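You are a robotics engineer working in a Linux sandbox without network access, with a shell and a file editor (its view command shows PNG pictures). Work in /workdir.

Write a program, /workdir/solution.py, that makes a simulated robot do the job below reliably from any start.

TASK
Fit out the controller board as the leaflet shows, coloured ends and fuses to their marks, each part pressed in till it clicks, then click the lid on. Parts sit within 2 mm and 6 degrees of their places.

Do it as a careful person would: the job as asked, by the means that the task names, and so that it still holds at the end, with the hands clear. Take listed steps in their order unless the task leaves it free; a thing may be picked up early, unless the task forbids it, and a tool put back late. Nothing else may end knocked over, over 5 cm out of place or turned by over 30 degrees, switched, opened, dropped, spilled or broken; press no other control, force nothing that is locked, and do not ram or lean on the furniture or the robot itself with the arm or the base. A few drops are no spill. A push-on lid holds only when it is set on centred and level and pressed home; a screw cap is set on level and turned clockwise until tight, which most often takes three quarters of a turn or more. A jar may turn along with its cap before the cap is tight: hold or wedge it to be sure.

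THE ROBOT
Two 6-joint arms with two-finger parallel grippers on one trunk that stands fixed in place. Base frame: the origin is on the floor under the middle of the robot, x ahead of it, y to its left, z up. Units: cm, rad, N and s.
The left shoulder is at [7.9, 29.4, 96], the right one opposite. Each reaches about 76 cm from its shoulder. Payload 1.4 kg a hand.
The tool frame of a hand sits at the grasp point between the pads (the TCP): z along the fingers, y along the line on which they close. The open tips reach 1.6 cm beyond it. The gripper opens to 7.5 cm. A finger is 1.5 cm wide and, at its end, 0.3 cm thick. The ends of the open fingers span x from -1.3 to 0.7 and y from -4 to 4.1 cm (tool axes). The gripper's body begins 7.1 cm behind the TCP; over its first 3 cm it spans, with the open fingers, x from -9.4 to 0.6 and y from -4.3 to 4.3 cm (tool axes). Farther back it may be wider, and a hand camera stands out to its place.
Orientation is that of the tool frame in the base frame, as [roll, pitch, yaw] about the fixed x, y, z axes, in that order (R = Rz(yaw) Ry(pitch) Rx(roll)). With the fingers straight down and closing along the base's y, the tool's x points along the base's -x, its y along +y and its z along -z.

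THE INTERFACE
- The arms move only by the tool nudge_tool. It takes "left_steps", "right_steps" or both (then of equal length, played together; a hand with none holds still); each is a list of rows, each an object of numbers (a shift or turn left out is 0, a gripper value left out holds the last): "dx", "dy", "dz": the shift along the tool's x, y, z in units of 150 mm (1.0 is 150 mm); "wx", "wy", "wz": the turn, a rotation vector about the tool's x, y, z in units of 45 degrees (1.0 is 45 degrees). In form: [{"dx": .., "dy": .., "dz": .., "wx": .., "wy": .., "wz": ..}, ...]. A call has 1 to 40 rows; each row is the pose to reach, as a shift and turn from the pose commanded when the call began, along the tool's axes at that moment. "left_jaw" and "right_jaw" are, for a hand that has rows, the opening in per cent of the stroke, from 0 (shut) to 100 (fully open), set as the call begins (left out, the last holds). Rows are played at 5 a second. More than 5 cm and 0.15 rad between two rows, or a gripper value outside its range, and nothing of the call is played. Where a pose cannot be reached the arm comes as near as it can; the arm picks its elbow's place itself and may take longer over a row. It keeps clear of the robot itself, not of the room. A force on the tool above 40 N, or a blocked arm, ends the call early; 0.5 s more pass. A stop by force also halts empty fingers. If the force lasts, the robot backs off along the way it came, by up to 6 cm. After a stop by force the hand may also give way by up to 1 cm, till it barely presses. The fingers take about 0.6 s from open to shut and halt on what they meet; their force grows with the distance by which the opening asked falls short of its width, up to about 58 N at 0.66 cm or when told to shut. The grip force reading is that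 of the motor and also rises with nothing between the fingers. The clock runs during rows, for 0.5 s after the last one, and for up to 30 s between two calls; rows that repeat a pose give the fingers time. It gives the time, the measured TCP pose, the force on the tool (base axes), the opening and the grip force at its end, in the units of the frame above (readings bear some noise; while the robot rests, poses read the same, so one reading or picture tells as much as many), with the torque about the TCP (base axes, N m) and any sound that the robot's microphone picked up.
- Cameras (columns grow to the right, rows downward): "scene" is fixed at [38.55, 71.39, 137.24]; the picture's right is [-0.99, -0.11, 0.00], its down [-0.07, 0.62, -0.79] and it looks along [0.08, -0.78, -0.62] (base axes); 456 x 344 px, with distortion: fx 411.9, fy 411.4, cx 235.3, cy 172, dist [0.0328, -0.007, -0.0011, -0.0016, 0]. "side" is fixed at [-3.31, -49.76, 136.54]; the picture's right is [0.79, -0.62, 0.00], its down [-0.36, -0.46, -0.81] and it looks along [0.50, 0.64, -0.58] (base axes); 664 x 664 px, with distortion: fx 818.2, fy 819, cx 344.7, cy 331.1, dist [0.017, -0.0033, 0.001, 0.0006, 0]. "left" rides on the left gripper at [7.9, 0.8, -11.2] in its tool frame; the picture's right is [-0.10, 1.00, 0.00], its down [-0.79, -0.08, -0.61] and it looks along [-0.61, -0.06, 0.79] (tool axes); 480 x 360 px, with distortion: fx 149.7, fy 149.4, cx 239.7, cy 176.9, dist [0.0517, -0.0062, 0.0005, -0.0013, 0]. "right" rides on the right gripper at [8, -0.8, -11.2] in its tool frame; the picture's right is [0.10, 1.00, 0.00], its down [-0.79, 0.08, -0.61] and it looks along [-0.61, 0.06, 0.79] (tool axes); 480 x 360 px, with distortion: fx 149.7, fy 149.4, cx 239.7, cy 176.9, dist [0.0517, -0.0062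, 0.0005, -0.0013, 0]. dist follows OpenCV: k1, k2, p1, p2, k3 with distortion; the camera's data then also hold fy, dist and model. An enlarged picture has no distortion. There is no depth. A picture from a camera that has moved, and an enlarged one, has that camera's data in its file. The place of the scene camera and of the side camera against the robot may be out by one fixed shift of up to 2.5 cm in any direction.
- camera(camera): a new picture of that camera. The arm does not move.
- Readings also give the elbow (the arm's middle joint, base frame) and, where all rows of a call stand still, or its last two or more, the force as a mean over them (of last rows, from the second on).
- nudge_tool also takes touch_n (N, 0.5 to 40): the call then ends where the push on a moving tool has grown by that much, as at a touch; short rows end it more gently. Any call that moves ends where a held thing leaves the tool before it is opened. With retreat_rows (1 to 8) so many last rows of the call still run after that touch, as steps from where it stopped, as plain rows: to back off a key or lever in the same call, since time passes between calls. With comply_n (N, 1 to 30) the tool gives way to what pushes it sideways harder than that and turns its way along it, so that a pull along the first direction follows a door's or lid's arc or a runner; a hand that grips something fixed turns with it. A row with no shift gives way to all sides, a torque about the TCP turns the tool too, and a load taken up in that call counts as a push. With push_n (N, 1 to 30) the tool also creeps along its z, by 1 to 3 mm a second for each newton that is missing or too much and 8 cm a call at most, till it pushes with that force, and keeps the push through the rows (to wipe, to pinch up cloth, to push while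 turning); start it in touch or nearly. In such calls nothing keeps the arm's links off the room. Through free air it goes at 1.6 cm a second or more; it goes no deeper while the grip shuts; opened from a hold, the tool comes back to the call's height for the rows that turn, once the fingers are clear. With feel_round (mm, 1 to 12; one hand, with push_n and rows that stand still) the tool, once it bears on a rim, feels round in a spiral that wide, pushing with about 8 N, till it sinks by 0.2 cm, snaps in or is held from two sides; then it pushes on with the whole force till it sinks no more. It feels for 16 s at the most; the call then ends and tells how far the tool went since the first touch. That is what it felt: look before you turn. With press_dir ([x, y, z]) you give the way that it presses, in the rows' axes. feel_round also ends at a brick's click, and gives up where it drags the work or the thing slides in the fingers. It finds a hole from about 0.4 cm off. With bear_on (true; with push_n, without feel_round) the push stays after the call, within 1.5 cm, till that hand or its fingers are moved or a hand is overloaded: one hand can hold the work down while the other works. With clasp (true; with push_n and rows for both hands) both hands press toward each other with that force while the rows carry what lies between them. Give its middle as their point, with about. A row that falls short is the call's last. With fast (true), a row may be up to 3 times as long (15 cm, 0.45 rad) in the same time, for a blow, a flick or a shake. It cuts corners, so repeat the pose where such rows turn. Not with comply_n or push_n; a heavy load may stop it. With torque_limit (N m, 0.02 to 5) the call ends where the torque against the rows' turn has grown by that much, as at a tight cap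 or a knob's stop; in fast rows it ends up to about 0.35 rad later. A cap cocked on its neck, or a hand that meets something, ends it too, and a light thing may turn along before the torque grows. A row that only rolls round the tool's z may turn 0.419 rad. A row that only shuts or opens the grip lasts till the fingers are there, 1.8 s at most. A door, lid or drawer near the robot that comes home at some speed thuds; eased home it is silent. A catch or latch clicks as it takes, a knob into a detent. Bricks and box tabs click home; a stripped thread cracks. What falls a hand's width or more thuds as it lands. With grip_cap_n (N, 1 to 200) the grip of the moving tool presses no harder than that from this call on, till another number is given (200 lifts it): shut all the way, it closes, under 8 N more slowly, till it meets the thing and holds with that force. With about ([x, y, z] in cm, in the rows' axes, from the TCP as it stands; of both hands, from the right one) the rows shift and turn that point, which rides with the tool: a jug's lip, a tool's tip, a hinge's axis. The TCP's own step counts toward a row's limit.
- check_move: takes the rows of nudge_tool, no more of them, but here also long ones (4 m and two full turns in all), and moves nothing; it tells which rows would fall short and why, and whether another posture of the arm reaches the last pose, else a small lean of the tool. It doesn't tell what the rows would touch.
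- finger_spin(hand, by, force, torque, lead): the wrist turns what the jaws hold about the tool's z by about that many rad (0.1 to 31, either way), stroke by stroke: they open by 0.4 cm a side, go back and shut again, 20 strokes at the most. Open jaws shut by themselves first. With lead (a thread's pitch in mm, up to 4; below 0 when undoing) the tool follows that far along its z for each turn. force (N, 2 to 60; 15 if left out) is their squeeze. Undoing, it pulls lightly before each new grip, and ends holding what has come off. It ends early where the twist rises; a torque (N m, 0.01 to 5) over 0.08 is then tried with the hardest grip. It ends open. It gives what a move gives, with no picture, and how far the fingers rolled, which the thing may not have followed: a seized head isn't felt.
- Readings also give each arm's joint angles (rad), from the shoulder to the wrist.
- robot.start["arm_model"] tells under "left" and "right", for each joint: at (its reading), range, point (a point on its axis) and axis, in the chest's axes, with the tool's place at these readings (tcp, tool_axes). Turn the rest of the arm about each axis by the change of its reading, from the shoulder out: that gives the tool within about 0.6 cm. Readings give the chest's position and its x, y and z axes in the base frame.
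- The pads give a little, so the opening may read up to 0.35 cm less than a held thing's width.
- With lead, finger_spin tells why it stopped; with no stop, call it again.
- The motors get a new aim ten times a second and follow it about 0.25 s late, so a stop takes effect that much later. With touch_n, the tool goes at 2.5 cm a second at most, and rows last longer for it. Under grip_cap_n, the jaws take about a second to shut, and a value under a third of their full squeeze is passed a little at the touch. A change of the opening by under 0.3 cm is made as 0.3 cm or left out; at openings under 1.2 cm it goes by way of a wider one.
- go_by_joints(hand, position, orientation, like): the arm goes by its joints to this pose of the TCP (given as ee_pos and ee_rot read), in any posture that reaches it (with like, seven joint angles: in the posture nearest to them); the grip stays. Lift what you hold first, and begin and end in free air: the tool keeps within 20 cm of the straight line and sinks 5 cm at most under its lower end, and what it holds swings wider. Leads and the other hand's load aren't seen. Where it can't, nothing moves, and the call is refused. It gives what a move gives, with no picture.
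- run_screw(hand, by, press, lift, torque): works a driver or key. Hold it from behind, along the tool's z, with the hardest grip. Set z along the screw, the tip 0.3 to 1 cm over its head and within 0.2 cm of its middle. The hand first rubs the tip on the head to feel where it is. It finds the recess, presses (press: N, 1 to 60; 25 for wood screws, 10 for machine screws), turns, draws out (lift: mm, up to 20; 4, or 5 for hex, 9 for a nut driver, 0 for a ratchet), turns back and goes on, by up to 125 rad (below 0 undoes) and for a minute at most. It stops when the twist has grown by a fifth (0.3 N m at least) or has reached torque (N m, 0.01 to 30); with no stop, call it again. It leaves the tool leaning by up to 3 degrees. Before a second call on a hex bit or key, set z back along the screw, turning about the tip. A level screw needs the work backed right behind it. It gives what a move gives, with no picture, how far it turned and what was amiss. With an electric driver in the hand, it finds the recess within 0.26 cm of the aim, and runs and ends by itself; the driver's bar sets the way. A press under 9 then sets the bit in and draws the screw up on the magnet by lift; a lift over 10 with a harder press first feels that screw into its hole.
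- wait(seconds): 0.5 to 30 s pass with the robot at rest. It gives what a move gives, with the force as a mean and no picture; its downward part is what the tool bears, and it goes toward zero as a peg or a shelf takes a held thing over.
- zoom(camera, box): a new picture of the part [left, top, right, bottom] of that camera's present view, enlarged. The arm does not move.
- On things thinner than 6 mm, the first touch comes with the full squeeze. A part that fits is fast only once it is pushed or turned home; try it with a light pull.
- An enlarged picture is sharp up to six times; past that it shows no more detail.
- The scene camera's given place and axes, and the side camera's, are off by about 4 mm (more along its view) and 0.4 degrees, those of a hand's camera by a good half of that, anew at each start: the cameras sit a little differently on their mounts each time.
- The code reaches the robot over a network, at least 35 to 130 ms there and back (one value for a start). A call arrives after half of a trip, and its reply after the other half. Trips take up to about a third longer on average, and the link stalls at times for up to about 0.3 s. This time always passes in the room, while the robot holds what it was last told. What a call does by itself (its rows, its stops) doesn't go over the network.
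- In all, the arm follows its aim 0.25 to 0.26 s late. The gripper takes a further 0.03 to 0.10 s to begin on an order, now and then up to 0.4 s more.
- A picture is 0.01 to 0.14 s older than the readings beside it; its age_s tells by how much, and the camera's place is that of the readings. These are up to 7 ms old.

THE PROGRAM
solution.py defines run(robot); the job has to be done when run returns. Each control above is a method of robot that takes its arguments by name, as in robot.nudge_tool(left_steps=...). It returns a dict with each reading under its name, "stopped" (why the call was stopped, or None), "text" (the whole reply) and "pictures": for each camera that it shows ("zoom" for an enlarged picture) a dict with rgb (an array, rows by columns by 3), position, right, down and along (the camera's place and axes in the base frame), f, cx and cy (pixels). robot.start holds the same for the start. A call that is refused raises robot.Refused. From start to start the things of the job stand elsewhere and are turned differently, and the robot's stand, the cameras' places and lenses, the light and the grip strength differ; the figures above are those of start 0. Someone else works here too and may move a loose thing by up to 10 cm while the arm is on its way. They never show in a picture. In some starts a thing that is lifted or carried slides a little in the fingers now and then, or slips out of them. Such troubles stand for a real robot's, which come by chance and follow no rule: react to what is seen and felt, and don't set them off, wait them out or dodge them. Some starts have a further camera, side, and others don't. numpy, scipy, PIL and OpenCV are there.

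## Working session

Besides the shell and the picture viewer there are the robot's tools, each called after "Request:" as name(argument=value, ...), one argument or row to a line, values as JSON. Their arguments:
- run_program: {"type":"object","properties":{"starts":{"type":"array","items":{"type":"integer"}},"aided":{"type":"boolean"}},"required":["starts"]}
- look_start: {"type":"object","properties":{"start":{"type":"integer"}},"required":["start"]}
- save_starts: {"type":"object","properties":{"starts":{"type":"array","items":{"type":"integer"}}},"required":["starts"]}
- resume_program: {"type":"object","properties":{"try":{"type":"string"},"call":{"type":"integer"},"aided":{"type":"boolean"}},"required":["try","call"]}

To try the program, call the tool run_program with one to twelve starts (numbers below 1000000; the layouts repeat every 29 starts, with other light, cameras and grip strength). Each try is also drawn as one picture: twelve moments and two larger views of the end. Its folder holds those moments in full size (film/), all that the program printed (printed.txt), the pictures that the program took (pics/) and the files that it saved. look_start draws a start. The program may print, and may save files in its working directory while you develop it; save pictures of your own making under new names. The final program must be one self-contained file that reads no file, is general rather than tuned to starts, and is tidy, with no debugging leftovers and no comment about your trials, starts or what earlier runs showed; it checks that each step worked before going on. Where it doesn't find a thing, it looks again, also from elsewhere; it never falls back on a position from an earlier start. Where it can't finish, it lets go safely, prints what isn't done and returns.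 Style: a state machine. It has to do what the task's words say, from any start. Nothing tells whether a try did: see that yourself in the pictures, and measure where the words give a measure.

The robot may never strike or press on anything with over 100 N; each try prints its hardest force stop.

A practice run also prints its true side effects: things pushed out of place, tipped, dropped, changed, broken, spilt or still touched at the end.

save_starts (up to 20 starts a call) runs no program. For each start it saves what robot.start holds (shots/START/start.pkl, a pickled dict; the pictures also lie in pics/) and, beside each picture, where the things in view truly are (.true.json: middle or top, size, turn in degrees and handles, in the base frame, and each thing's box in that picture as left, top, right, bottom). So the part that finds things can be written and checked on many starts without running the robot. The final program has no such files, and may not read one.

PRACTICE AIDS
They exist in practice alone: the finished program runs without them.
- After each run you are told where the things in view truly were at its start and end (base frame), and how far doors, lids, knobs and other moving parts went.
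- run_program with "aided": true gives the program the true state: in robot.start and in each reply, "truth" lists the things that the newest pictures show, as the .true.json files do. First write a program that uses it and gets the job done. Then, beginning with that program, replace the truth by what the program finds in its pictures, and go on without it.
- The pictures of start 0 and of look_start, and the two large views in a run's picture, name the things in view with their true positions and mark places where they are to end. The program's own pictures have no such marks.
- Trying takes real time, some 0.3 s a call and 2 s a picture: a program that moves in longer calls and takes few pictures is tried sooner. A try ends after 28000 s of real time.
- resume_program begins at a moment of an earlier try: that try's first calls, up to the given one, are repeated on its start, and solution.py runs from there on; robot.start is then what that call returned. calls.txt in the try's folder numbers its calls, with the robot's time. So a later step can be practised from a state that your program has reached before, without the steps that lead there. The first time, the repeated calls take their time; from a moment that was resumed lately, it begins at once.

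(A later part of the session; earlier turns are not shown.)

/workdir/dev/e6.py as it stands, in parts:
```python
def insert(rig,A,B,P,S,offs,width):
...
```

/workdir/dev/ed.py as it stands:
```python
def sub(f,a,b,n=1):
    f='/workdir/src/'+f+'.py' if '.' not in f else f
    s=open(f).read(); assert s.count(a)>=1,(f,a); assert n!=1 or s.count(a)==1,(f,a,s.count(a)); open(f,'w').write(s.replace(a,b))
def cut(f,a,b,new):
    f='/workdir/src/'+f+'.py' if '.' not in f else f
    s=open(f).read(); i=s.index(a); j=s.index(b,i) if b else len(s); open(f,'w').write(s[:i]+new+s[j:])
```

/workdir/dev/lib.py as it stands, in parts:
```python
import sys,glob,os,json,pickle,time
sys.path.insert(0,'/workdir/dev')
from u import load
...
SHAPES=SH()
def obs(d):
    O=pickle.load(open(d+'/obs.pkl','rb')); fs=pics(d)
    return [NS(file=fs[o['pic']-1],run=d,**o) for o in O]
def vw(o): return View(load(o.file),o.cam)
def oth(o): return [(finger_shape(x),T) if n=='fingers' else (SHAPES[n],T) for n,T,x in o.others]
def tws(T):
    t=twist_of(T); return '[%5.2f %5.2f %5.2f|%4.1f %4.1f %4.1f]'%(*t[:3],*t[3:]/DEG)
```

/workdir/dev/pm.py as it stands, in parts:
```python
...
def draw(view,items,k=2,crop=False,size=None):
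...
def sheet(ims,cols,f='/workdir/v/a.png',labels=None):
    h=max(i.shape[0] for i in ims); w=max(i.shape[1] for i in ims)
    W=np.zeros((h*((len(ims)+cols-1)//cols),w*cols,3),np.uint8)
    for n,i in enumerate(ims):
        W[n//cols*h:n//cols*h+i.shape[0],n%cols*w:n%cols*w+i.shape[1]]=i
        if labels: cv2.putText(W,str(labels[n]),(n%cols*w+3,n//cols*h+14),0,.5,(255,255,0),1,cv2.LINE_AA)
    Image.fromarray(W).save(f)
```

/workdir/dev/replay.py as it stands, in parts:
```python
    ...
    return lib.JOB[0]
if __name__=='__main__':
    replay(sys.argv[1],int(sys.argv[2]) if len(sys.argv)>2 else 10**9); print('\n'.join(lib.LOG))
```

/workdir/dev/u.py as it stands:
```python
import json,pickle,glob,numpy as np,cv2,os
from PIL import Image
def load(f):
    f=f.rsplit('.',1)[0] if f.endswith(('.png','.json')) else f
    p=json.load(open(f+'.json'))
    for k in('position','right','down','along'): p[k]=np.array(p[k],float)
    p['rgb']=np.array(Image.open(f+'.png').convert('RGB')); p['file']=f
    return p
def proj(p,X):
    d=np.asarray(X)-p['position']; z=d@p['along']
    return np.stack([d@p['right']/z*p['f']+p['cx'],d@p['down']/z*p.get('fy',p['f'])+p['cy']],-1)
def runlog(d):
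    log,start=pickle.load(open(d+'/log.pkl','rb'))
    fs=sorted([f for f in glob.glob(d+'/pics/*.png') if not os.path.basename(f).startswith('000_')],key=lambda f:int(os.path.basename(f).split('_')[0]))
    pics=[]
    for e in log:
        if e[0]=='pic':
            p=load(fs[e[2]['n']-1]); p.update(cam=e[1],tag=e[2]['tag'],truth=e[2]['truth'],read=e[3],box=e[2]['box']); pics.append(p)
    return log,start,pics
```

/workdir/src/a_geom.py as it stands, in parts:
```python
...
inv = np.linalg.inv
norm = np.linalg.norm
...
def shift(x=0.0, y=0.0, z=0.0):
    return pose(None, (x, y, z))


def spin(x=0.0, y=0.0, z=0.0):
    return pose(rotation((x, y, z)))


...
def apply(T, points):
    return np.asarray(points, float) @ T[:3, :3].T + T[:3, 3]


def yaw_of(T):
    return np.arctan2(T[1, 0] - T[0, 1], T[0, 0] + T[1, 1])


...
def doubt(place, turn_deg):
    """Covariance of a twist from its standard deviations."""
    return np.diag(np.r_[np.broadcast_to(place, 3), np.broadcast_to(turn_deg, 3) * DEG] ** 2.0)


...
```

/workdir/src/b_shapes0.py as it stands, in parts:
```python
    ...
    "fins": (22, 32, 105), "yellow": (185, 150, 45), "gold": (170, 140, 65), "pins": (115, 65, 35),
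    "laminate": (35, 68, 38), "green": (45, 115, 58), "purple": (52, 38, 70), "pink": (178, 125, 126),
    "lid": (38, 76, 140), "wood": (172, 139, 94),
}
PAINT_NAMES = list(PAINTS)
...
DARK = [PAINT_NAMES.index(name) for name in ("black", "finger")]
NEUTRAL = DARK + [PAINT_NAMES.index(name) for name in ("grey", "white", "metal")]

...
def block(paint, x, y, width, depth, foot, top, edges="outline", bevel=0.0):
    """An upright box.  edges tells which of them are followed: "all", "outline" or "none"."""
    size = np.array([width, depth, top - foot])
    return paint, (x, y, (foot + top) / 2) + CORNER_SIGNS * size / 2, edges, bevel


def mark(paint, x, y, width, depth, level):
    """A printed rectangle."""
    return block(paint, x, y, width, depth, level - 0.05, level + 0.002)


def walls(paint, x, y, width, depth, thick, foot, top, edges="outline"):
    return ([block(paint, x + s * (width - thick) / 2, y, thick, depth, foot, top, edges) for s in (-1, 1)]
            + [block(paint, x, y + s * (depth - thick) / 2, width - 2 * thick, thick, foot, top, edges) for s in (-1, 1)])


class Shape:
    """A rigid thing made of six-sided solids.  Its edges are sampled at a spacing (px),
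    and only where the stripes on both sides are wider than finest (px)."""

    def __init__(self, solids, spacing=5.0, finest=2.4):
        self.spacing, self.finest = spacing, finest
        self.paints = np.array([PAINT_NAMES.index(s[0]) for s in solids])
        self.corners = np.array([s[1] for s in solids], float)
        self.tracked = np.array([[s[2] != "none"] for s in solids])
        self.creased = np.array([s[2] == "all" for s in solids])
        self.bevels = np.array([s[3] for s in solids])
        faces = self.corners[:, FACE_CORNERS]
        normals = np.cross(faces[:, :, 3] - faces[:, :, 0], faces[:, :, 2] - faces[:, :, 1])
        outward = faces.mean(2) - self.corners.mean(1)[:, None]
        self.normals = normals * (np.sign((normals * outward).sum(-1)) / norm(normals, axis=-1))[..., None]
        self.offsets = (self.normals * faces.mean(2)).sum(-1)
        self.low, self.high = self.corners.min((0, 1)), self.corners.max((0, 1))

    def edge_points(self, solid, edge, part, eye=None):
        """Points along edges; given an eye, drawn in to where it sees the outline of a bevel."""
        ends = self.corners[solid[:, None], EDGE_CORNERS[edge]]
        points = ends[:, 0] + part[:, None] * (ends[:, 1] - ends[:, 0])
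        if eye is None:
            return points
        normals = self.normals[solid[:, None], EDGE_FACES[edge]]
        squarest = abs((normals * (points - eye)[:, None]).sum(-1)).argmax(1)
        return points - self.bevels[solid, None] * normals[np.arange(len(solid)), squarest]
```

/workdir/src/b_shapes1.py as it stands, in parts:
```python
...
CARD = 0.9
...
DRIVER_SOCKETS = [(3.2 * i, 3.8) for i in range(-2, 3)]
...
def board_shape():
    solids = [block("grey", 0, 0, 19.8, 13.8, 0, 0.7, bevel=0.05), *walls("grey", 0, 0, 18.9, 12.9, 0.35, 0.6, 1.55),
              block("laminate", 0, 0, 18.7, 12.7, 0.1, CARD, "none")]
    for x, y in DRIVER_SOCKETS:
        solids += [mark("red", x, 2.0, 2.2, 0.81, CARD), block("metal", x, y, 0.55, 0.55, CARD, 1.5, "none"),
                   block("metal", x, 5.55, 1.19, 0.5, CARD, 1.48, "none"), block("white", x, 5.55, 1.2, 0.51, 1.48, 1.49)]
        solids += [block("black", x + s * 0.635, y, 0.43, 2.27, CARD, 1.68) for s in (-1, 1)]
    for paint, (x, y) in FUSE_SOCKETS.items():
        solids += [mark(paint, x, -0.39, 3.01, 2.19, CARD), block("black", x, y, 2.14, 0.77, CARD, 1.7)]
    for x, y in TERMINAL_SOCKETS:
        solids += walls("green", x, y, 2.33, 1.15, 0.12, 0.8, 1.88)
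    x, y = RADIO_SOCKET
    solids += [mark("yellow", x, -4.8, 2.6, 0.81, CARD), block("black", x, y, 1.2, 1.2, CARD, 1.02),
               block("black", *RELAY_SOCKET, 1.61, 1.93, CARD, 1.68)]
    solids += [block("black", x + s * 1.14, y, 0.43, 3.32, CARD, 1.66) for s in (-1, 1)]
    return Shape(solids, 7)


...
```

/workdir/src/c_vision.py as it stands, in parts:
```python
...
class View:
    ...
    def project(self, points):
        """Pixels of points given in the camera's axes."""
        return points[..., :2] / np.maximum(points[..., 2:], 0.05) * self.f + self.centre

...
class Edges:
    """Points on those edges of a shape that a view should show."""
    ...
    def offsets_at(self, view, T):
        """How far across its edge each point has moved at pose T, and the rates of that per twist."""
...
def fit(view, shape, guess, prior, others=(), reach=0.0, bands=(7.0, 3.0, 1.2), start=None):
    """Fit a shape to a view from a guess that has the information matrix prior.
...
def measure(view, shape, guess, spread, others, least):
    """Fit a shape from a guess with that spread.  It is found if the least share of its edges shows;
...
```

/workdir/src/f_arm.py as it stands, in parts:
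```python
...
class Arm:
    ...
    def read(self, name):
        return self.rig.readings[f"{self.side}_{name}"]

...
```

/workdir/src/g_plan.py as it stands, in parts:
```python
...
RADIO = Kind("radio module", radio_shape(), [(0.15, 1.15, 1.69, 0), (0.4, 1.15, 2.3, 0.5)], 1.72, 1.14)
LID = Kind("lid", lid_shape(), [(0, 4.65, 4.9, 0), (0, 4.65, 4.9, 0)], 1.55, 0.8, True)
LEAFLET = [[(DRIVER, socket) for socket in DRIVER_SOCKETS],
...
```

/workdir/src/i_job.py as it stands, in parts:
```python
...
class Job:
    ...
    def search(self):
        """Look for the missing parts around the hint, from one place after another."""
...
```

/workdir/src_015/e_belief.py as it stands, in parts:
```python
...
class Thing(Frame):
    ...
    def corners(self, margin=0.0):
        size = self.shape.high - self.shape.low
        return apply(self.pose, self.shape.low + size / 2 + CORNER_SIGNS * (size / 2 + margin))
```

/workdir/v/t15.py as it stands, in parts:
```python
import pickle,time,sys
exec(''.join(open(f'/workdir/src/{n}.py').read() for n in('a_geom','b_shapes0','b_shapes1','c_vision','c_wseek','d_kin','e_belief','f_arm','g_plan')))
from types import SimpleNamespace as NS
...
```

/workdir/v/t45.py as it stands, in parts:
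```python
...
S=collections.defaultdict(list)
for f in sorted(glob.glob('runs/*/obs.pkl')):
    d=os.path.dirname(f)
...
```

View /workdir/v/a.png

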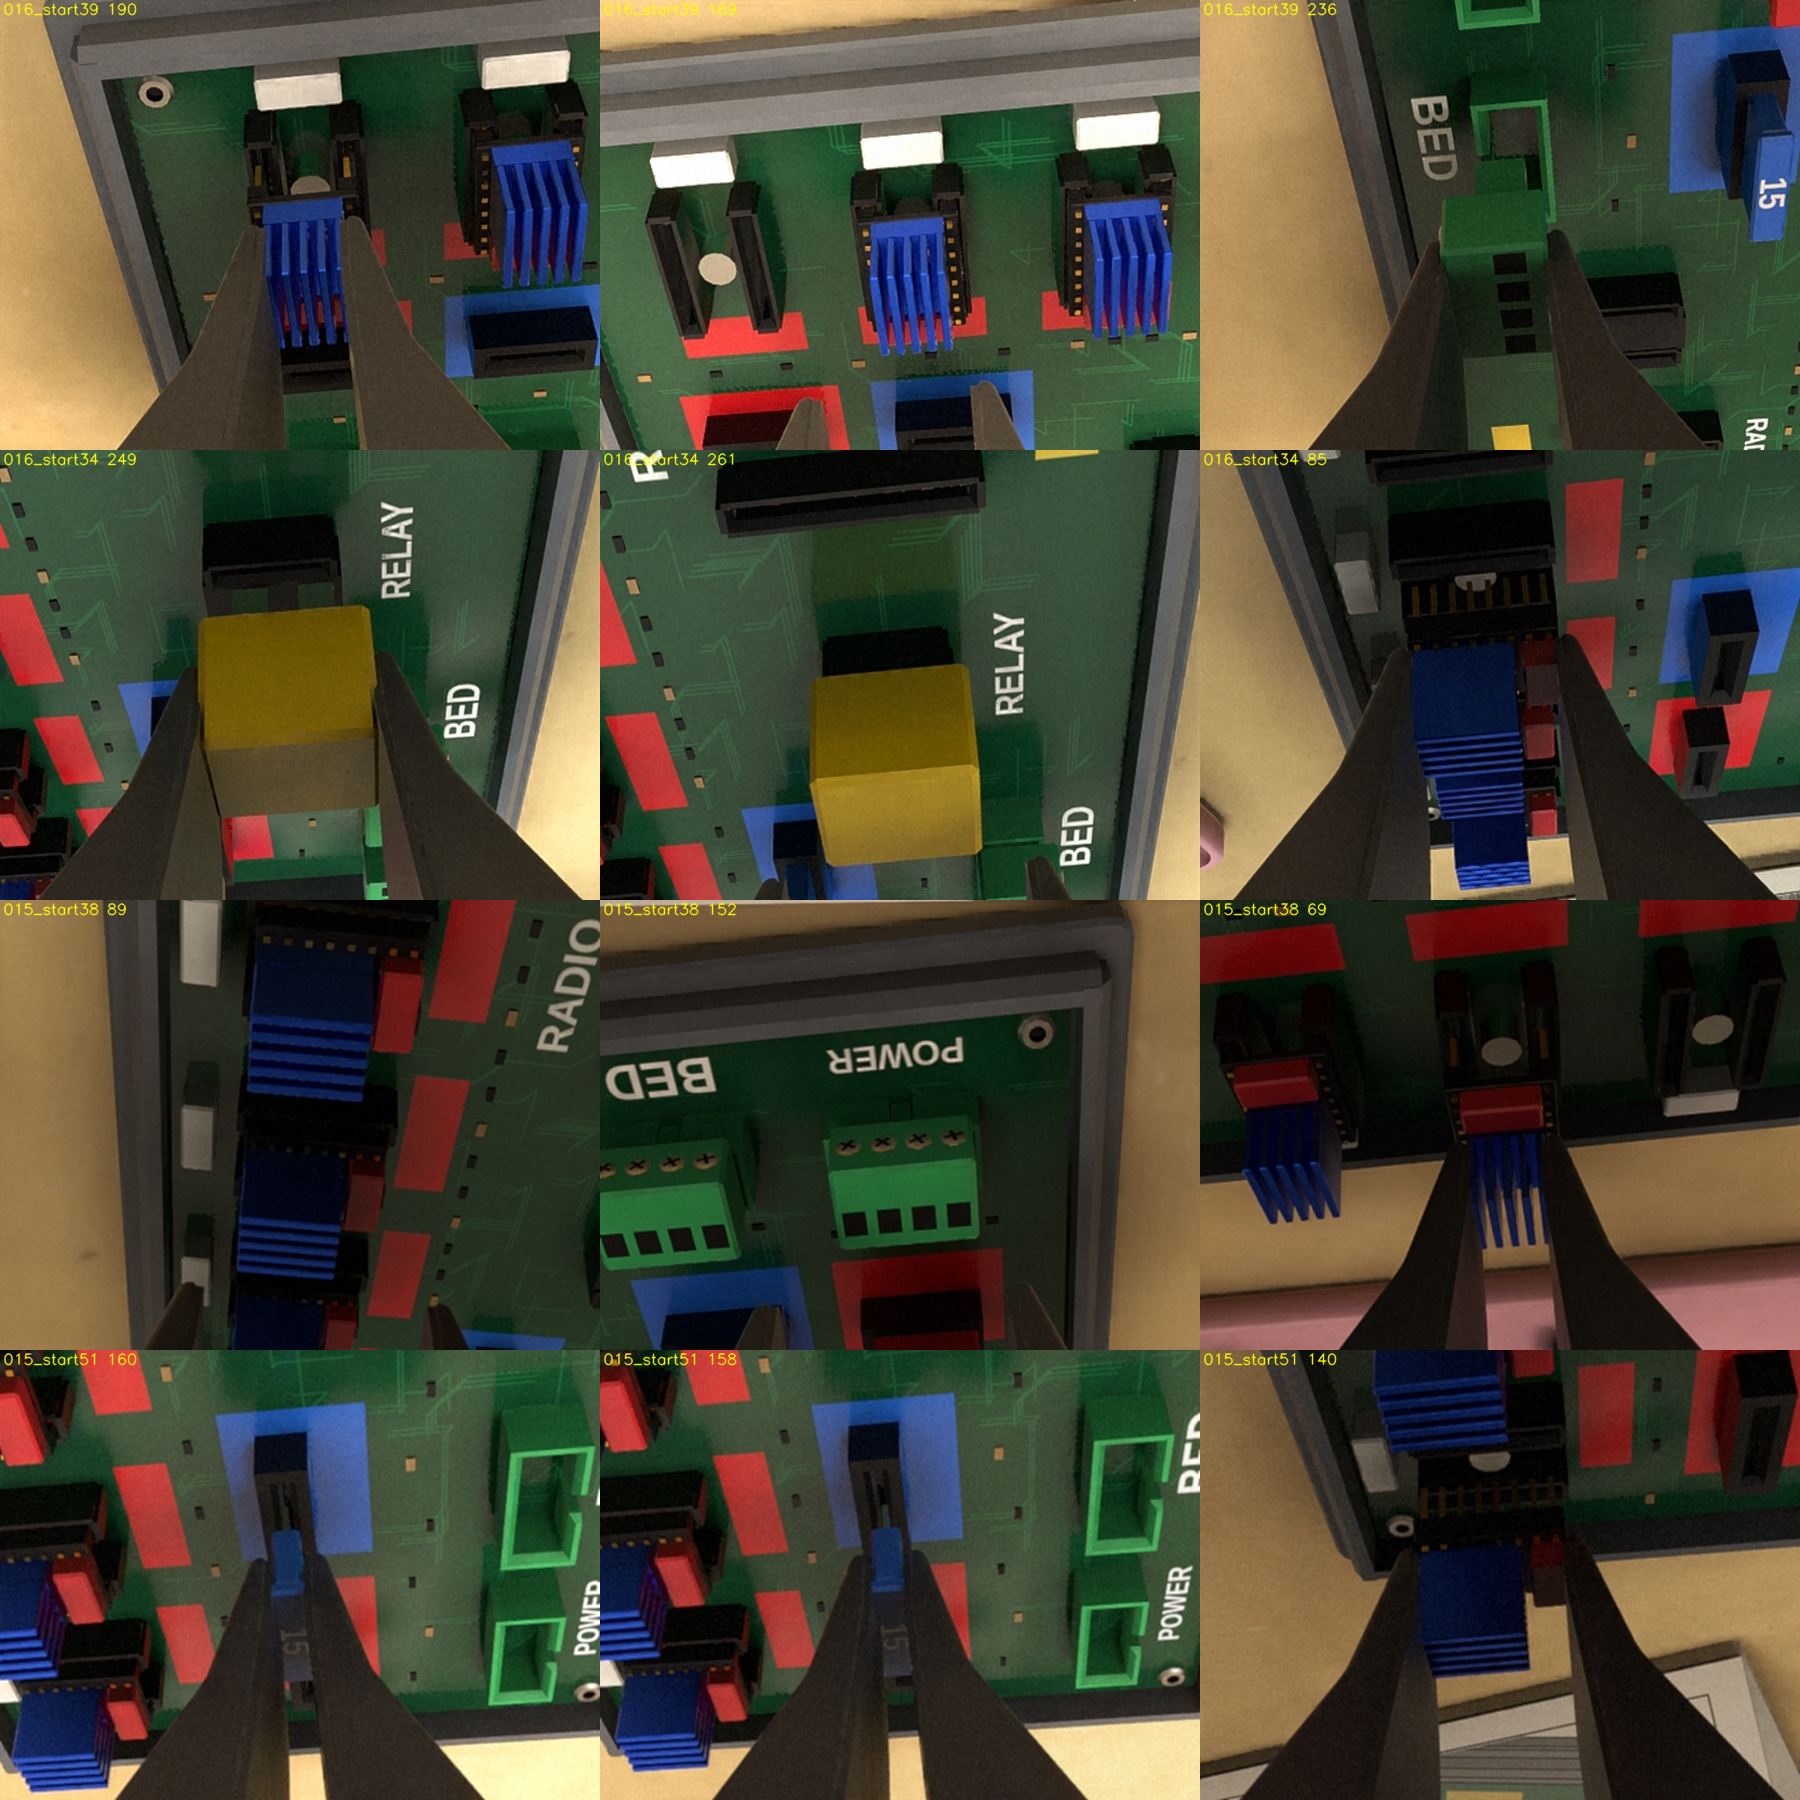

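```bash
cd /workdir && cat dev/ed.py && cp -r src src_016 && cat > /tmp/e.py <<'EOF'
exec(open('/workdir/dev/ed.py').read())
sub('b_shapes0','''"lid": (38, 76, 140), "wood": (172, 139, 94),''','''"lid": (38, 76, 140), "wood": (172, 139, 94), "slate": (48, 45, 42),''')
sub('b_shapes0','''("grey", "white", "metal")''','''("grey", "slate", "white", "metal")''')
EOF
python3 /tmp/e.py; cat src/c_wseek.py | sed -n 1,80p; cat > v/t48.py <<'EOF'
import sys; sys.path.insert(0,'/workdir/dev')
from lib import *
def chamfers(paint,hx,hy,thick,edge,foot,top):
    out=[]
    for axis,sign in itertools.product((0,1),(-1,1)):
        half=np.array([hx,hy]); c=[]
        for i,j,k in itertools.product((0,1),repeat=3):
            inset=thick if i==0 else (0,thick-edge)[k]
            p=np.zeros(2); p[axis]=sign*(half[axis]-inset); p[1-axis]=(2*j-1)*(half[1-axis]-inset)
            c.append((*p,(foot,top)[k]))
        out.append((paint,c,'outline',0.))
    return out
P=dict(b=0.,z0=.8,w=0.,t=.35,z1=1.25,z2=1.6,e=.12)
def make(p):
    p=NS(**p); hx,hy=9.45+p.w,6.45+p.w
    solids=[block('slate',0,0,19.8+2*p.b,13.8+2*p.b,0,p.z0-.05,'none'),mark('grey',0,0,19.8+2*p.b,13.8+2*p.b,p.z0),*walls('slate',0,0,2*hx,2*hy,p.t,p.z0,p.z1),
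       *chamfers('grey',hx,hy,p.t,p.e,p.z1,p.z2),*walls('slate',0,0,2*(hx-p.t),2*(hy-p.t),.01,CARD,p.z2),block('laminate',0,0,18.7,12.7,.1,CARD,'none')]
    S=SHAPES['board']
    for i in range(6,len(S.paints)): solids.append((PAINT_NAMES[S.paints[i]],S.corners[i],'outline' if S.tracked[i,0] else 'none',0.))
    return Shape(solids,7)
if __name__=='__main__':
    rng=np.random.default_rng(0); V=[]
    for f in sorted(glob.glob('runs/*/obs.pkl')):
        O=[o for o in obs(os.path.dirname(f)) if o.name=='board' and o.share>.7 and o.state!='press']
        V+=[O[i] for i in rng.choice(len(O),6,replace=False)]
    for o in V: o.v=vw(o); o.o=oth(o)
    for it,band in enumerate((4,3,2,1.5,1.2,1.2)):
        S=make(P); D=[make({**P,k:P[k]+.01}) for k in P]; H=np.eye(len(P))*10; g=np.zeros(len(P)); sh=[]
        for o in V:
            f=fit(o.v,S,o.T,inv(doubt(.3,1)),o.o,0,(2,1.2)) if it else o; sh.append(f.share)
            e=Edges(o.v,S,f.T,o.o,7); off,mer=e.search(o.v,int(2.5*band)+1); pull=mer*np.exp(-.5*(off/band)**2); tot=pull.sum(1); gap=(pull*off).sum(1)/(tot+1e-9); w=tot/(tot+.15)
            A=e.offsets_at(o.v,f.T)[1]; B=np.stack([((o.v.project(apply(f.T,d.edge_points(e.solid,e.edge,e.part)))-e.at)*e.across).sum(1)/.01 for d in D],1)
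            K=np.linalg.solve(A.T@(A*w[:,None])+inv(doubt(.3,1)),(A*w[:,None]).T); B2=B-A@K@B; H+=B2.T@(B2*w[:,None]); g+=B2.T@(w*(gap-A@K@gap))
        st=np.linalg.solve(H,g)*1.3; P={k:round(P[k]+s,3) for k,s in zip(P,st)}; print({k:float(v) for k,v in P.items()},np.mean(sh))
EOF
python3 v/t48.py
```

```text
def sub(f,a,b,n=1):
    f='/workdir/src/'+f+'.py' if '.' not in f else f
    s=open(f).read(); assert s.count(a)>=1,(f,a); assert n!=1 or s.count(a)==1,(f,a,s.count(a)); open(f,'w').write(s.replace(a,b))
def cut(f,a,b,new):
    f='/workdir/src/'+f+'.py' if '.' not in f else f
    s=open(f).read(); i=s.index(a); j=s.index(b,i) if b else len(s); open(f,'w').write(s[:i]+new+s[j:])
class Patch(View):
    """A square of the table from a view, redrawn as if that camera had looked straight down.

    It tells how much better each paint explains a pixel than the table and the known bodies do.
    """

    def __init__(self, view, middle, half, cell, bodies=()):
        self.pose, self.cell = pose(np.diag([1.0, -1.0, -1.0]), view.pose[:3, 3]), cell
        below = apply(inv(self.pose), middle)
        count = int(2 * half / cell)
        self.f, self.centre = below[2] / cell, (count - 1) / 2 - below[:2] / cell
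        source = view.project(apply(inv(view.pose), self.ground(pixel_grid(2 * count) / 2 - 0.25)))
        self.rgb = cv2.resize(view.sample(source), (count, count), interpolation=cv2.INTER_AREA)
        self.tones = tone(self.rgb)
        expected = cast(view, bodies, source[::2, ::2].reshape(-1, 2))[2].reshape(count, count)
        brush = np.ones((int(1.0 / cell) | 1,) * 2)
        near = {paint: cv2.dilate(np.uint8(expected == paint), brush) for paint in set(expected.flat) - {UNKNOWN}}
        self.shown = view.inside(source[::2, ::2]) & (near.get(PAINT_NAMES.index("finger"), 0) == 0)
        self.usual = np.max([likeness(self.tones, PAINT_NAMES.index("wood")),
                             *(where * likeness(self.tones, paint) for paint, where in near.items())], 0)
        self.gains = {}

    def ground(self, pixels):
        flat = (pixels - self.centre) * self.cell
        return apply(self.pose, np.concatenate([flat, np.full_like(flat[..., :1], self.f * self.cell)], -1))

    def gain(self, paint):
        if paint not in self.gains:
            odds = (0.1 + likeness(self.tones, paint)) / (0.1 + self.usual)
            self.gains[paint] = np.float32(self.shown * np.log(odds) / np.log(11))
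        return self.gains[paint]

    def hints(self, shape, most):
        """Pixels around which a shape's colours gather."""
        paints = set(shape.paints[shape.tracked[:, 0]]) - set(NEUTRAL)
        radius = np.sqrt(np.prod((shape.high - shape.low)[:2])) / self.cell / 2
        heat = cv2.GaussianBlur(np.max([self.gain(paint) for paint in paints], 0).clip(0), (0, 0), 0.6 * radius)
        peaks = (heat == cv2.dilate(heat, np.ones((int(2 * radius) | 1,) * 2))) & (heat > 0.2)
        return np.argwhere(peaks)[np.argsort(-heat[peaks])[:most], ::-1]

    def match(self, shape, rest, pixel):
        """Slide a shape, lying as rest, around a pixel: the area (cm2) and share that it explains, and where."""
        middle = apply(rest, (shape.low + shape.high) / 2)
        eye = self.pose[:3, 3]
        ray = self.ground(pixel) - eye
        T = shift(*(eye + ray * (middle[2] - eye[2]) / ray[2] - middle)[:2]) @ rest
        outline = self.project(apply(inv(self.pose) @ T, shape.corners)).reshape(-1, 2)
        count = int(np.ptp(outline, axis=0).max()) + 2
        slack = count // 4 + 1
        corner = np.floor(outline.min(0))
        paints = cast(self, [(shape, inv(self.pose) @ T)], corner + pixel_grid(count).reshape(-1, 2))[2].reshape(count, count)
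        total = np.zeros((2 * slack + 1,) * 2)
        for paint in set(paints.flat) - {UNKNOWN}:
            window = cv2.getRectSubPix(self.gain(paint), (count + 2 * slack,) * 2, tuple(corner + (count - 1) / 2))
            total += cv2.matchTemplate(window, np.float32(paints == paint), cv2.TM_CCORR)
        down, right = np.subtract(np.unravel_index(total.argmax(), total.shape), slack) * self.cell
        return Match(total.max() * self.cell ** 2, total.max() / max((paints != UNKNOWN).sum(), 1), shift(right, -down) @ T)

    def seek(self, shape, rests, step, most):
        """The best match at each hint, over the ways to lie and over turns by step, best first."""
        found = []
        for pixel in self.hints(shape, most):
            best = max((self.match(shape, spin(z=yaw) @ rest, pixel)
                        for rest in rests for yaw in np.arange(0, 2 * np.pi, step)), key=lambda m: m.area)
            for fine in (step / 3, step / 9):
                pixel = self.project(apply(inv(self.pose) @ best.pose, (shape.low + shape.high) / 2))
                best = max((self.match(shape, spin(z=yaw) @ best.pose, pixel) for yaw in (-fine, 0, fine)), key=lambda m: m.area)
            found.append(best)
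        return sorted(found, key=lambda m: -m.area)


Match = collections.namedtuple("Match", "area share pose")


def pixel_grid(count):
    return np.stack(np.meshgrid(np.arange(count), np.arange(count)), -1).astype(float)


{'b': -0.061, 'z0': 0.726, 'w': 0.018, 't': 0.425, 'z1': 1.322, 'z2': 1.612, 'e': 0.209} 0.7900261824828659
{'b': -0.032, 'z0': 0.714, 'w': 0.015, 't': 0.409, 'z1': 1.284, 'z2': 1.599, 'e': 0.202} 0.7702335668364504
{'b': -0.03, 'z0': 0.709, 'w': 0.015, 't': 0.406, 'z1': 1.28, 'z2': 1.593, 'e': 0.219} 0.7789143451018836
{'b': -0.028, 'z0': 0.708, 'w': 0.013, 't': 0.401, 'z1': 1.273, 'z2': 1.589, 'e': 0.222} 0.7779558818320361
{'b': -0.026, 'z0': 0.705, 'w': 0.012, 't': 0.398, 'z1': 1.268, 'z2': 1.586, 'e': 0.225} 0.7788650041716867
{'b': -0.026, 'z0': 0.703, 'w': 0.01, 't': 0.396, 'z1': 1.264, 'z2': 1.587, 'e': 0.224} 0.7786187357658246
```

```bash
cd /workdir && cat > /tmp/e.py <<'EOF'
exec(open('/workdir/dev/ed.py').read())
sub('b_shapes0','''class Shape:
''','''def coping(paint, width, depth, thick, ridge, foot, top):
    """The top of four walls around that room, sloping outward from a ridge."""
    solids = []
    for axis, sign in itertools.product((0, 1), (-1, 1)):
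        corners = [(*np.roll((sign, end), axis) * (np.array([width, depth]) / 2 + outer * wide), level)
                   for outer in (0, 1) for end in (-1, 1) for wide, level in ((thick, foot), (ridge, top))]
        solids.append((paint, corners, "outline", 0.0))
    return solids


class Shape:
''')
cut('b_shapes1','''    solids = [block("grey", 0, 0, 19.8''','''    for x, y in DRIVER_SOCKETS''','''    solids = [block("slate", 0, 0, 19.75, 13.75, 0, 0.65, "none"), mark("grey", 0, 0, 19.75, 13.75, 0.7),
              *walls("slate", 0, 0, 18.92, 12.92, 0.4, 0.7, 1.265), *coping("grey", 18.12, 12.12, 0.4, 0.22, 1.265, 1.59),
              *walls("slate", 0, 0, 18.13, 12.13, 0.01, CARD, 1.59), block("laminate", 0, 0, 18.7, 12.7, 0.1, CARD, "none")]
''')
sub('g_plan','1.55, 0.8, True)','1.6, 0.72, True)')
EOF
python3 /tmp/e.py; cat > v/t49.py <<'EOF'
import sys; sys.path.insert(0,'/workdir/dev')
from lib import *
ims=[];lab=[]
for f in sorted(glob.glob('runs/*/obs.pkl')):
    d=os.path.dirname(f); O=obs(d); Ls=[o for o in O if o.name=='lid' and o.state in('press','align')]
    L=Ls[-1]; ok='clicked' in open(d+'/printed.txt').read()
    Bs=[o for o in O if o.name=='board' and o.side==L.side and o.state in('sight','align','carry') and o.pic>=Ls[0].pic-1]
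    B=Bs[0]; v=vw(B); m=measure(v,SHAPES['board'],B.guess,B.spread,oth(B),.3)
    ray=-inv(m.T)[:3,3]; ray/=norm(ray)
    s='%s p%d old %.2f new %.2f/%d  ray: guess %.2f old %.2f'%(d[5:],B.pic,B.share,m.share,m.count,(inv(m.T)@B.guess)[:3,3]@ray,(inv(m.T)@B.T)[:3,3]@ray)
    if ok:
        T=L.T@shift(z=-0.72)
        if abs(yaw_of(inv(T)@B.T))>1: T=T@spin(z=np.pi)
        s+=' lid %.2f '%((inv(m.T)@T)[:3,3]@ray)+tws(inv(m.T)@T)
    print(s)
    if d[5:] in('016_start29','016_start34','015_start52','015_start54'): ims.append(draw(v,[(SHAPES['board'],m.T,oth(B))],2)); lab.append(d)
sheet(ims,2,labels=lab)
EOF
python3 v/t49.py
```

```text
015_start33 p235 old 0.32 new 0.61/272  ray: guess -0.18 old 0.51 lid 0.10 [ 0.15  0.20 -0.03| 0.0  0.1 -0.1]
015_start35 p239 old 0.42 new 0.78/373  ray: guess 0.08 old 0.91 lid 0.24 [-0.02  0.18 -0.22|-0.3  0.3  0.1]
015_start38 p182 old 0.42 new 0.63/300  ray: guess -0.01 old 0.49 lid 0.12 [-0.10  0.08 -0.04|-0.6 -0.0  0.0]
015_start40 p238 old 0.49 new 0.73/368  ray: guess 0.01 old 0.38
015_start49 p272 old 0.47 new 0.81/460  ray: guess 0.23 old 0.19 lid -0.13 [ 0.01  0.18  0.06| 0.2 -0.1 -0.0]
015_start51 p264 old 0.41 new 0.78/381  ray: guess -0.03 old 0.15 lid -0.04 [-0.03  0.18 -0.09| 0.0 -0.1  0.1]
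015_start52 p251 old 0.48 new 0.80/414  ray: guess 0.13 old 0.18
015_start54 p270 old 0.51 new 0.79/428  ray: guess 0.07 old 0.11
016_start29 p277 old 0.46 new 0.78/400  ray: guess 0.04 old 1.22
016_start34 p295 old 0.46 new 0.77/388  ray: guess 0.39 old 0.28 lid 0.13 [-0.27  0.01  0.01|-0.2  0.2 -0.3]
016_start39 p317 old 0.51 new 0.84/437  ray: guess 0.08 old 0.20 lid -0.01 [ 0.02 -0.17 -0.10|-0.2  0.1 -0.2]
016_start40 p330 old 0.48 new 0.83/474  ray: guess 0.05 old 0.18 lid 0.01 [-0.07  0.18 -0.11| 0.1 -0.0 -0.0]
```

View /workdir/v/a.png

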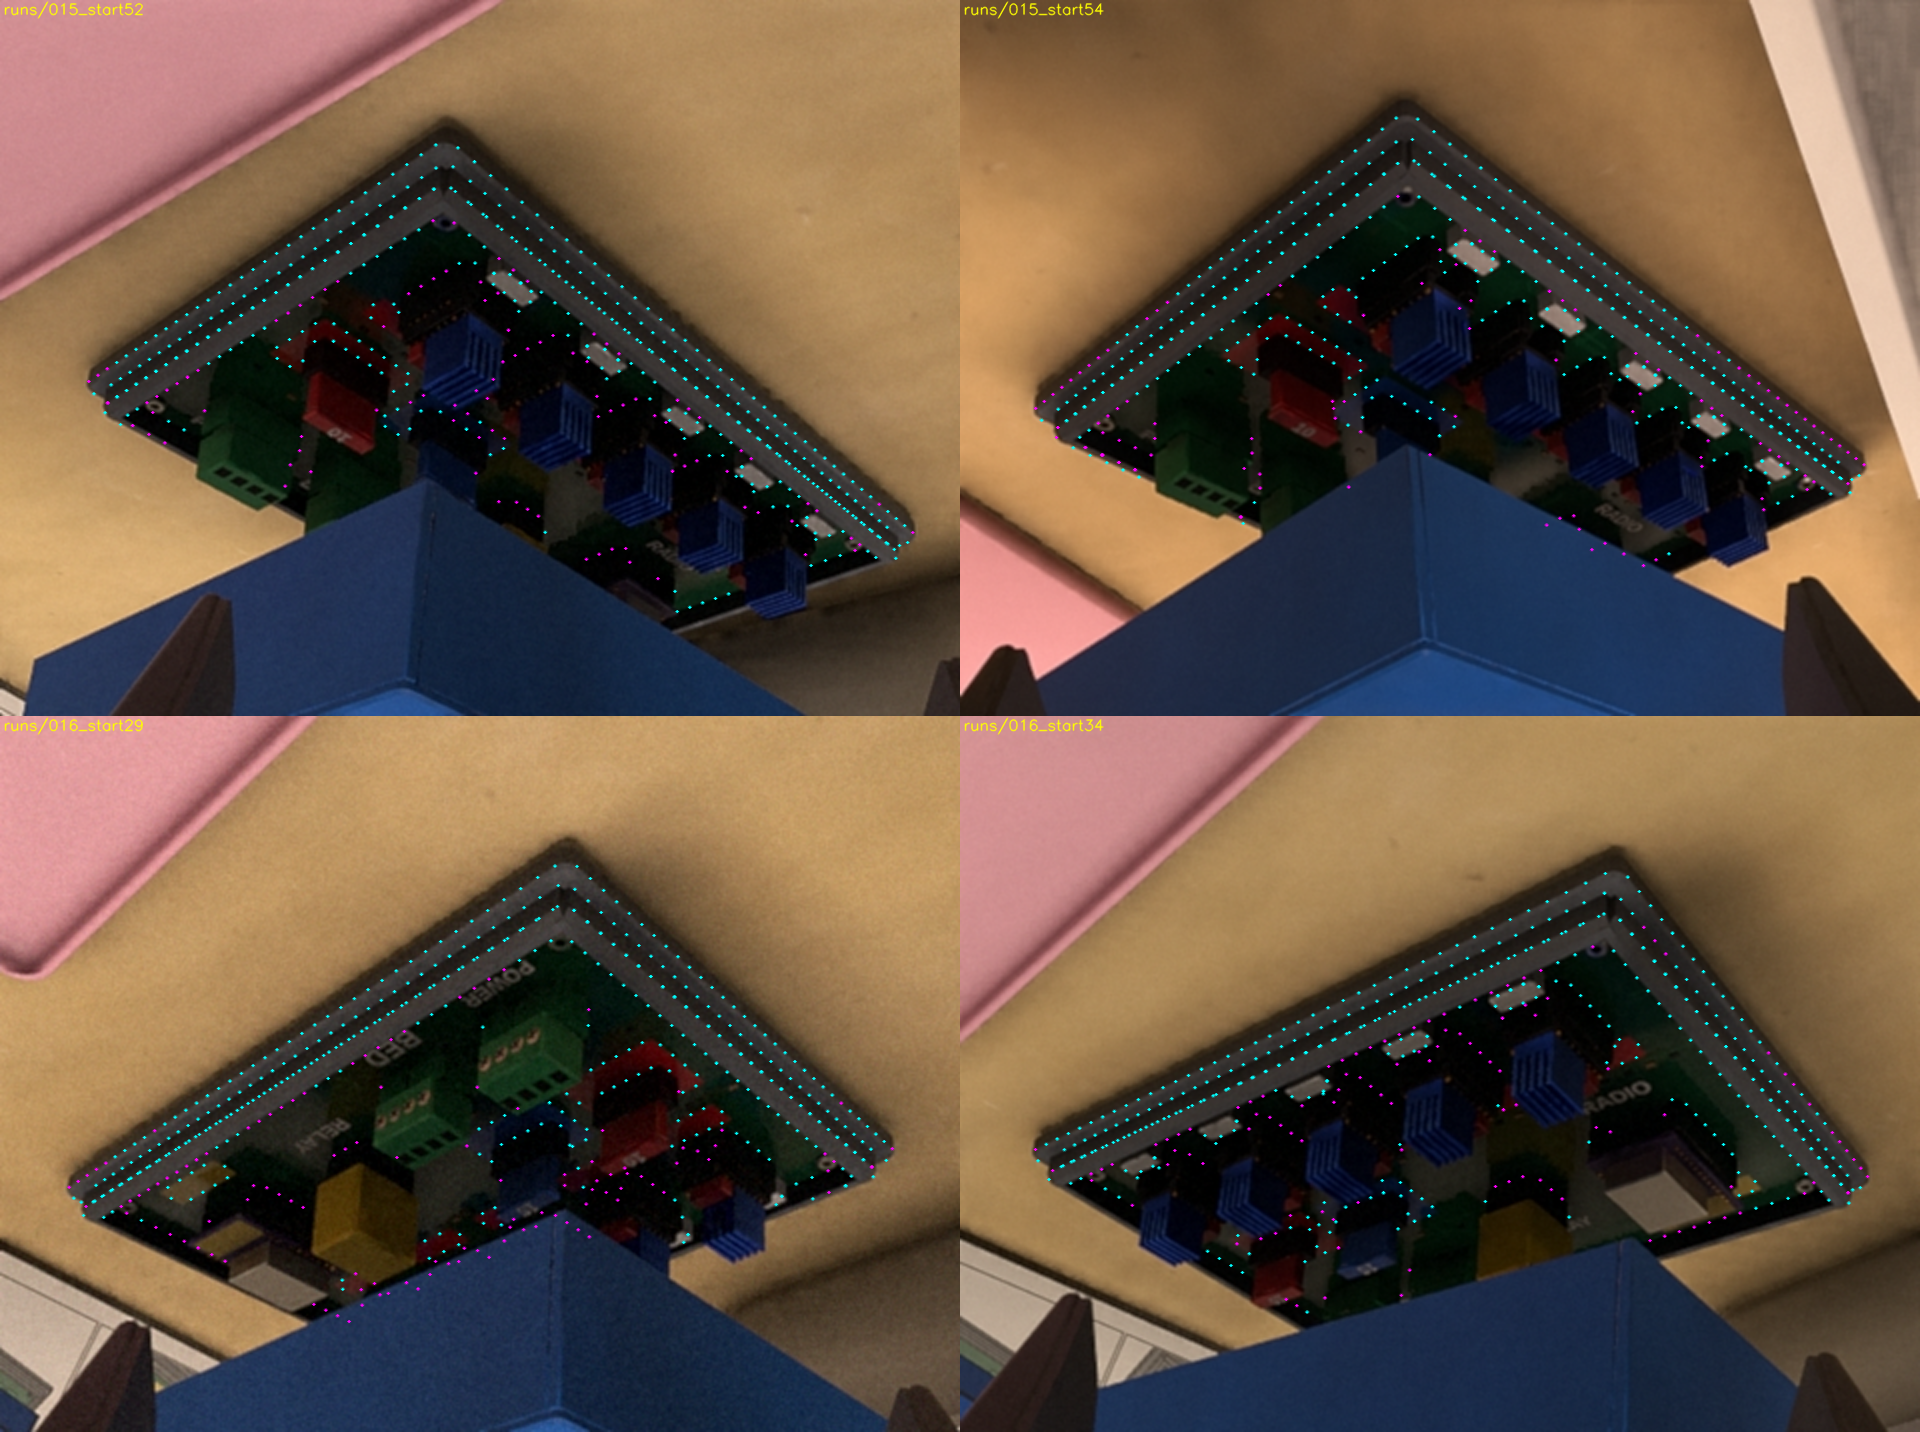

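```bash
cd /workdir && cat > v/t50.py <<'EOF'
import sys; sys.path.insert(0,'/workdir/dev')
from lib import *
for f in sorted(glob.glob('runs/*/obs.pkl')):
    d=os.path.dirname(f); O=obs(d); Ls=[o for o in O if o.name=='lid' and o.state in('press','align')]
    L=Ls[-1]; ok='clicked' in open(d+'/printed.txt').read()
    B=[o for o in O if o.name=='board' and o.side==L.side and o.state in('sight','align','carry') and o.pic>=Ls[0].pic-1][0]
    T0=T=measure(vw(B),SHAPES['board'],B.guess,B.spread,oth(B),.3).T; s=d[5:]+str(ok)
    for L in Ls[:14]:
        v=vw(L); oo=[(sh,T if n[0]=='board' else X) for (sh,X),n in zip(oth(L),L.others)]
        l=measure(v,LID.shape,L.T,doubt(.3,1),oo,.3)
        m=measure(v,SHAPES['board'],T,doubt((.15,.15,.02),(.1,.1,1)),[x for x,n in zip(oo,L.others) if n[0]!='board']+[(LID.shape,l.T)],.3); T=m.T
        R=inv(T)@l.T@shift(z=-.72)
        if abs(yaw_of(R))>1: R=R@spin(z=np.pi)
        s+=' %.2f/%d(%.2f %.2f %.2f)'%(m.share,m.count,*R[:3,3]) if L in Ls[:14][::-3] else ''
    print(s,'moved',(inv(T0)@T)[:3,3])
EOF
sed -i 's/if L in Ls\[:14\]\[::-3\]/if any(L is x for x in Ls[:14][::-3])/' v/t50.py; python3 v/t50.py
cat > v/t51.py <<'EOF'
import sys; sys.path.insert(0,'/workdir/dev')
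from lib import *
for f in sorted(glob.glob('runs/*/obs.pkl')):
    d=os.path.dirname(f); s=d[5:]
    for o in [o for o in obs(d) if o.state=='survey' and o.pic<40 and o.name!='tray'][:6]:
        v=vw(o)
        if o.name=='board': m=measure(v,SHAPES['board'],o.guess,o.spread,oth(o),.3); s+=' B%.2f>%.2f(%.2f)'%(o.share,m.share,norm((inv(o.T)@m.T)[:3,3]))
        else:
            s+=' L'
            for LID.shape.finest in (2.4,3.3,4.5): m=measure(v,LID.shape,o.guess,o.spread,oth(o),.3); s+='%.2f/%d,'%(m.share,m.count)
    print(s)
EOF
python3 v/t51.py
```

```text
015_start33True 0.41/123(-0.53 0.10 1.48) 0.57/117(-0.35 0.24 0.71) 0.24/19(-0.27 0.31 0.06) 0.00/0(0.06 0.21 -0.04) moved [ 0.08 -0.01  0.03]
015_start35True 0.65/89(-0.35 0.14 0.72) 0.67/96(-0.35 0.16 0.70) 0.06/12(-0.25 0.99 -0.17) moved [ 0.2  -0.8  -0.05]
015_start38True 0.00/0(0.41 -0.36 0.71) 0.00/0(0.27 -0.57 0.01) 0.00/0(0.34 -0.57 -0.09) moved [-0.46  0.68  0.03]
015_start40False 0.58/166(-0.22 0.46 1.36) 0.76/163(-0.59 -0.19 0.47) 0.75/135(-1.29 0.04 0.25) 0.73/169(-1.31 -0.10 0.28) 0.69/159(-1.34 -0.02 0.20) moved [0.12 0.13 0.  ]
015_start49True 0.68/269(0.10 -0.34 4.32) 0.52/79(-0.10 -0.18 0.89) 0.27/18(-0.39 0.07 0.12) 0.14/21(-0.95 0.11 0.06) moved [ 0.88 -0.02 -0.04]
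015_start51True 0.44/127(-0.14 -0.12 1.83) 0.38/28(-0.50 -0.37 0.24) 0.01/2(-0.86 -0.14 -0.08) moved [ 0.75  0.21 -0.05]
015_start52False 0.48/138(0.11 -0.08 1.86) 0.46/72(0.08 -0.07 1.08) 0.84/137(0.20 -0.41 0.36) 0.84/205(0.05 -1.43 0.32) 0.83/215(0.04 -1.60 0.31) moved [-0.28 -0.1  -0.07]
015_start54False 0.50/128(-0.18 -0.23 1.37) 0.38/102(0.35 -0.30 1.14) 0.68/114(0.40 -0.14 0.54) 0.77/137(0.91 -0.15 0.45) 0.77/138(0.89 -0.16 0.42) moved [0.12 0.04 0.05]
016_start29False 0.79/182(0.21 0.69 0.98) 0.72/201(0.37 0.68 0.77) 0.69/191(0.39 0.69 0.77) 0.91/254(0.57 0.60 0.79) 0.80/195(0.15 0.68 0.77) moved [-0.16 -0.15  0.08]
016_start34True 0.72/264(0.34 -0.15 4.18) 0.31/68(-0.00 -0.32 1.00) 0.32/66(-0.04 -0.30 0.98) 0.38/56(-0.58 -0.12 0.16) 0.14/15(-0.71 -0.15 0.04) moved [ 0.45  0.16 -0.03]
016_start39True 0.75/276(0.09 0.19 4.44) 0.40/77(0.37 0.26 1.00) 0.49/94(0.45 0.29 0.96) 0.06/8(0.57 0.08 0.04) 0.02/3(1.00 0.17 -0.07) moved [-0.91 -0.27 -0.07]
016_start40True 0.56/99(-0.16 -0.18 0.89) 0.42/80(-0.22 -0.19 0.90) 0.45/64(-0.24 -0.74 0.09) 0.18/60(-1.09 -0.92 -0.05) moved [ 0.94  1.01 -0.11]
015_start33 B0.92>0.93(0.13) B0.85>0.83(0.13) L0.89/324,0.88/266,0.71/106, L0.75/402,0.86/403,0.81/270, B0.59>0.87(0.32) B0.94>0.93(0.06)
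015_start35 B0.89>0.75(0.06) B0.76>0.92(0.03) L0.51/149,0.72/82,0.42/87, L0.66/222,0.80/141,0.49/91, L0.81/401,0.88/398,0.79/200, B0.69>0.84(0.39)
015_start38 B0.88>0.86(0.16) B0.86>0.85(0.10) L0.77/256,0.78/113,0.47/95, L0.72/347,0.88/348,0.83/231, B0.73>0.89(0.18) B0.91>0.90(0.13)
015_start40 B0.97>0.90(0.17) B0.94>0.90(0.12) L0.74/210,0.94/106,0.51/110, L0.69/422,0.90/413,0.91/373, B0.68>0.85(0.25) B0.89>0.90(0.09)
015_start49 B0.95>0.94(0.15) B0.89>0.85(0.10) L0.52/133,0.67/94,0.36/78, L0.89/302,0.75/111,0.49/89, L0.75/400,0.88/394,0.78/178, B0.67>0.87(0.15)
015_start51 B0.92>0.79(0.15) B0.90>0.87(0.12) L0.88/284,0.77/103,0.46/95, L0.66/356,0.88/359,0.84/265, B0.73>0.84(0.22) B0.86>0.87(0.07)
015_start52 B0.89>0.77(0.11) B0.85>0.89(0.09) L0.83/275,0.81/140,0.49/94, L0.84/403,0.88/403,0.78/182, B0.82>0.82(0.26) B0.89>0.88(0.07)
015_start54 B0.07>0.03(3.81) B0.84>0.84(0.17) B0.78>0.84(0.11) L0.91/313,0.82/142,0.52/94, L0.65/380,0.82/362,0.80/316, B0.68>0.84(0.15)
016_start29 B0.89>0.78(0.14) B0.85>0.84(0.08) L0.73/227,0.75/97,0.42/91, L0.68/213,0.73/90,0.42/90, L0.56/151,0.56/77,0.42/79, L0.64/191,0.59/79,0.47/80,
016_start34 B0.95>0.81(0.12) B0.90>0.86(0.09) L0.90/345,0.88/323,0.75/114, L0.74/418,0.87/418,0.83/288, B0.75>0.94(0.23) B0.88>0.91(0.11)
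016_start39 B0.88>0.89(0.10) B0.86>0.90(0.07) L0.83/279,0.79/122,0.52/117, L0.88/296,0.80/138,0.53/90, L0.66/172,0.60/77,0.43/76, L0.71/224,0.55/76,0.50/74,
016_start40 B0.97>0.91(0.18) B0.94>0.90(0.12) L0.74/211,0.93/107,0.52/112, L0.89/374,0.89/374,0.82/186, L0.70/458,0.88/450,0.87/433, B0.70>0.84(0.22)
```

```bash
cd /workdir && cat > v/t52.py <<'EOF'
import sys; sys.path.insert(0,'/workdir/dev')
from lib import *
ims=[];lab=[]
for d,st,i in (('016_start29','survey',0),('016_start39','survey',2),('016_start29','straddle',0),('016_start40','approach',-1)):
    o=[o for o in obs('runs/'+d) if o.state==st and o.name=='lid'][i]; v=vw(o); m=measure(v,LID.shape,o.guess,o.spread,oth(o),.3)
    ims.append(draw(v,[(LID.shape,m.T,oth(o))],3,size=900)); lab.append('%.2f/%d'%(m.share,m.count))
sheet(ims,2,labels=lab)
EOF
python3 v/t52.py
```

```text
(no output)
```

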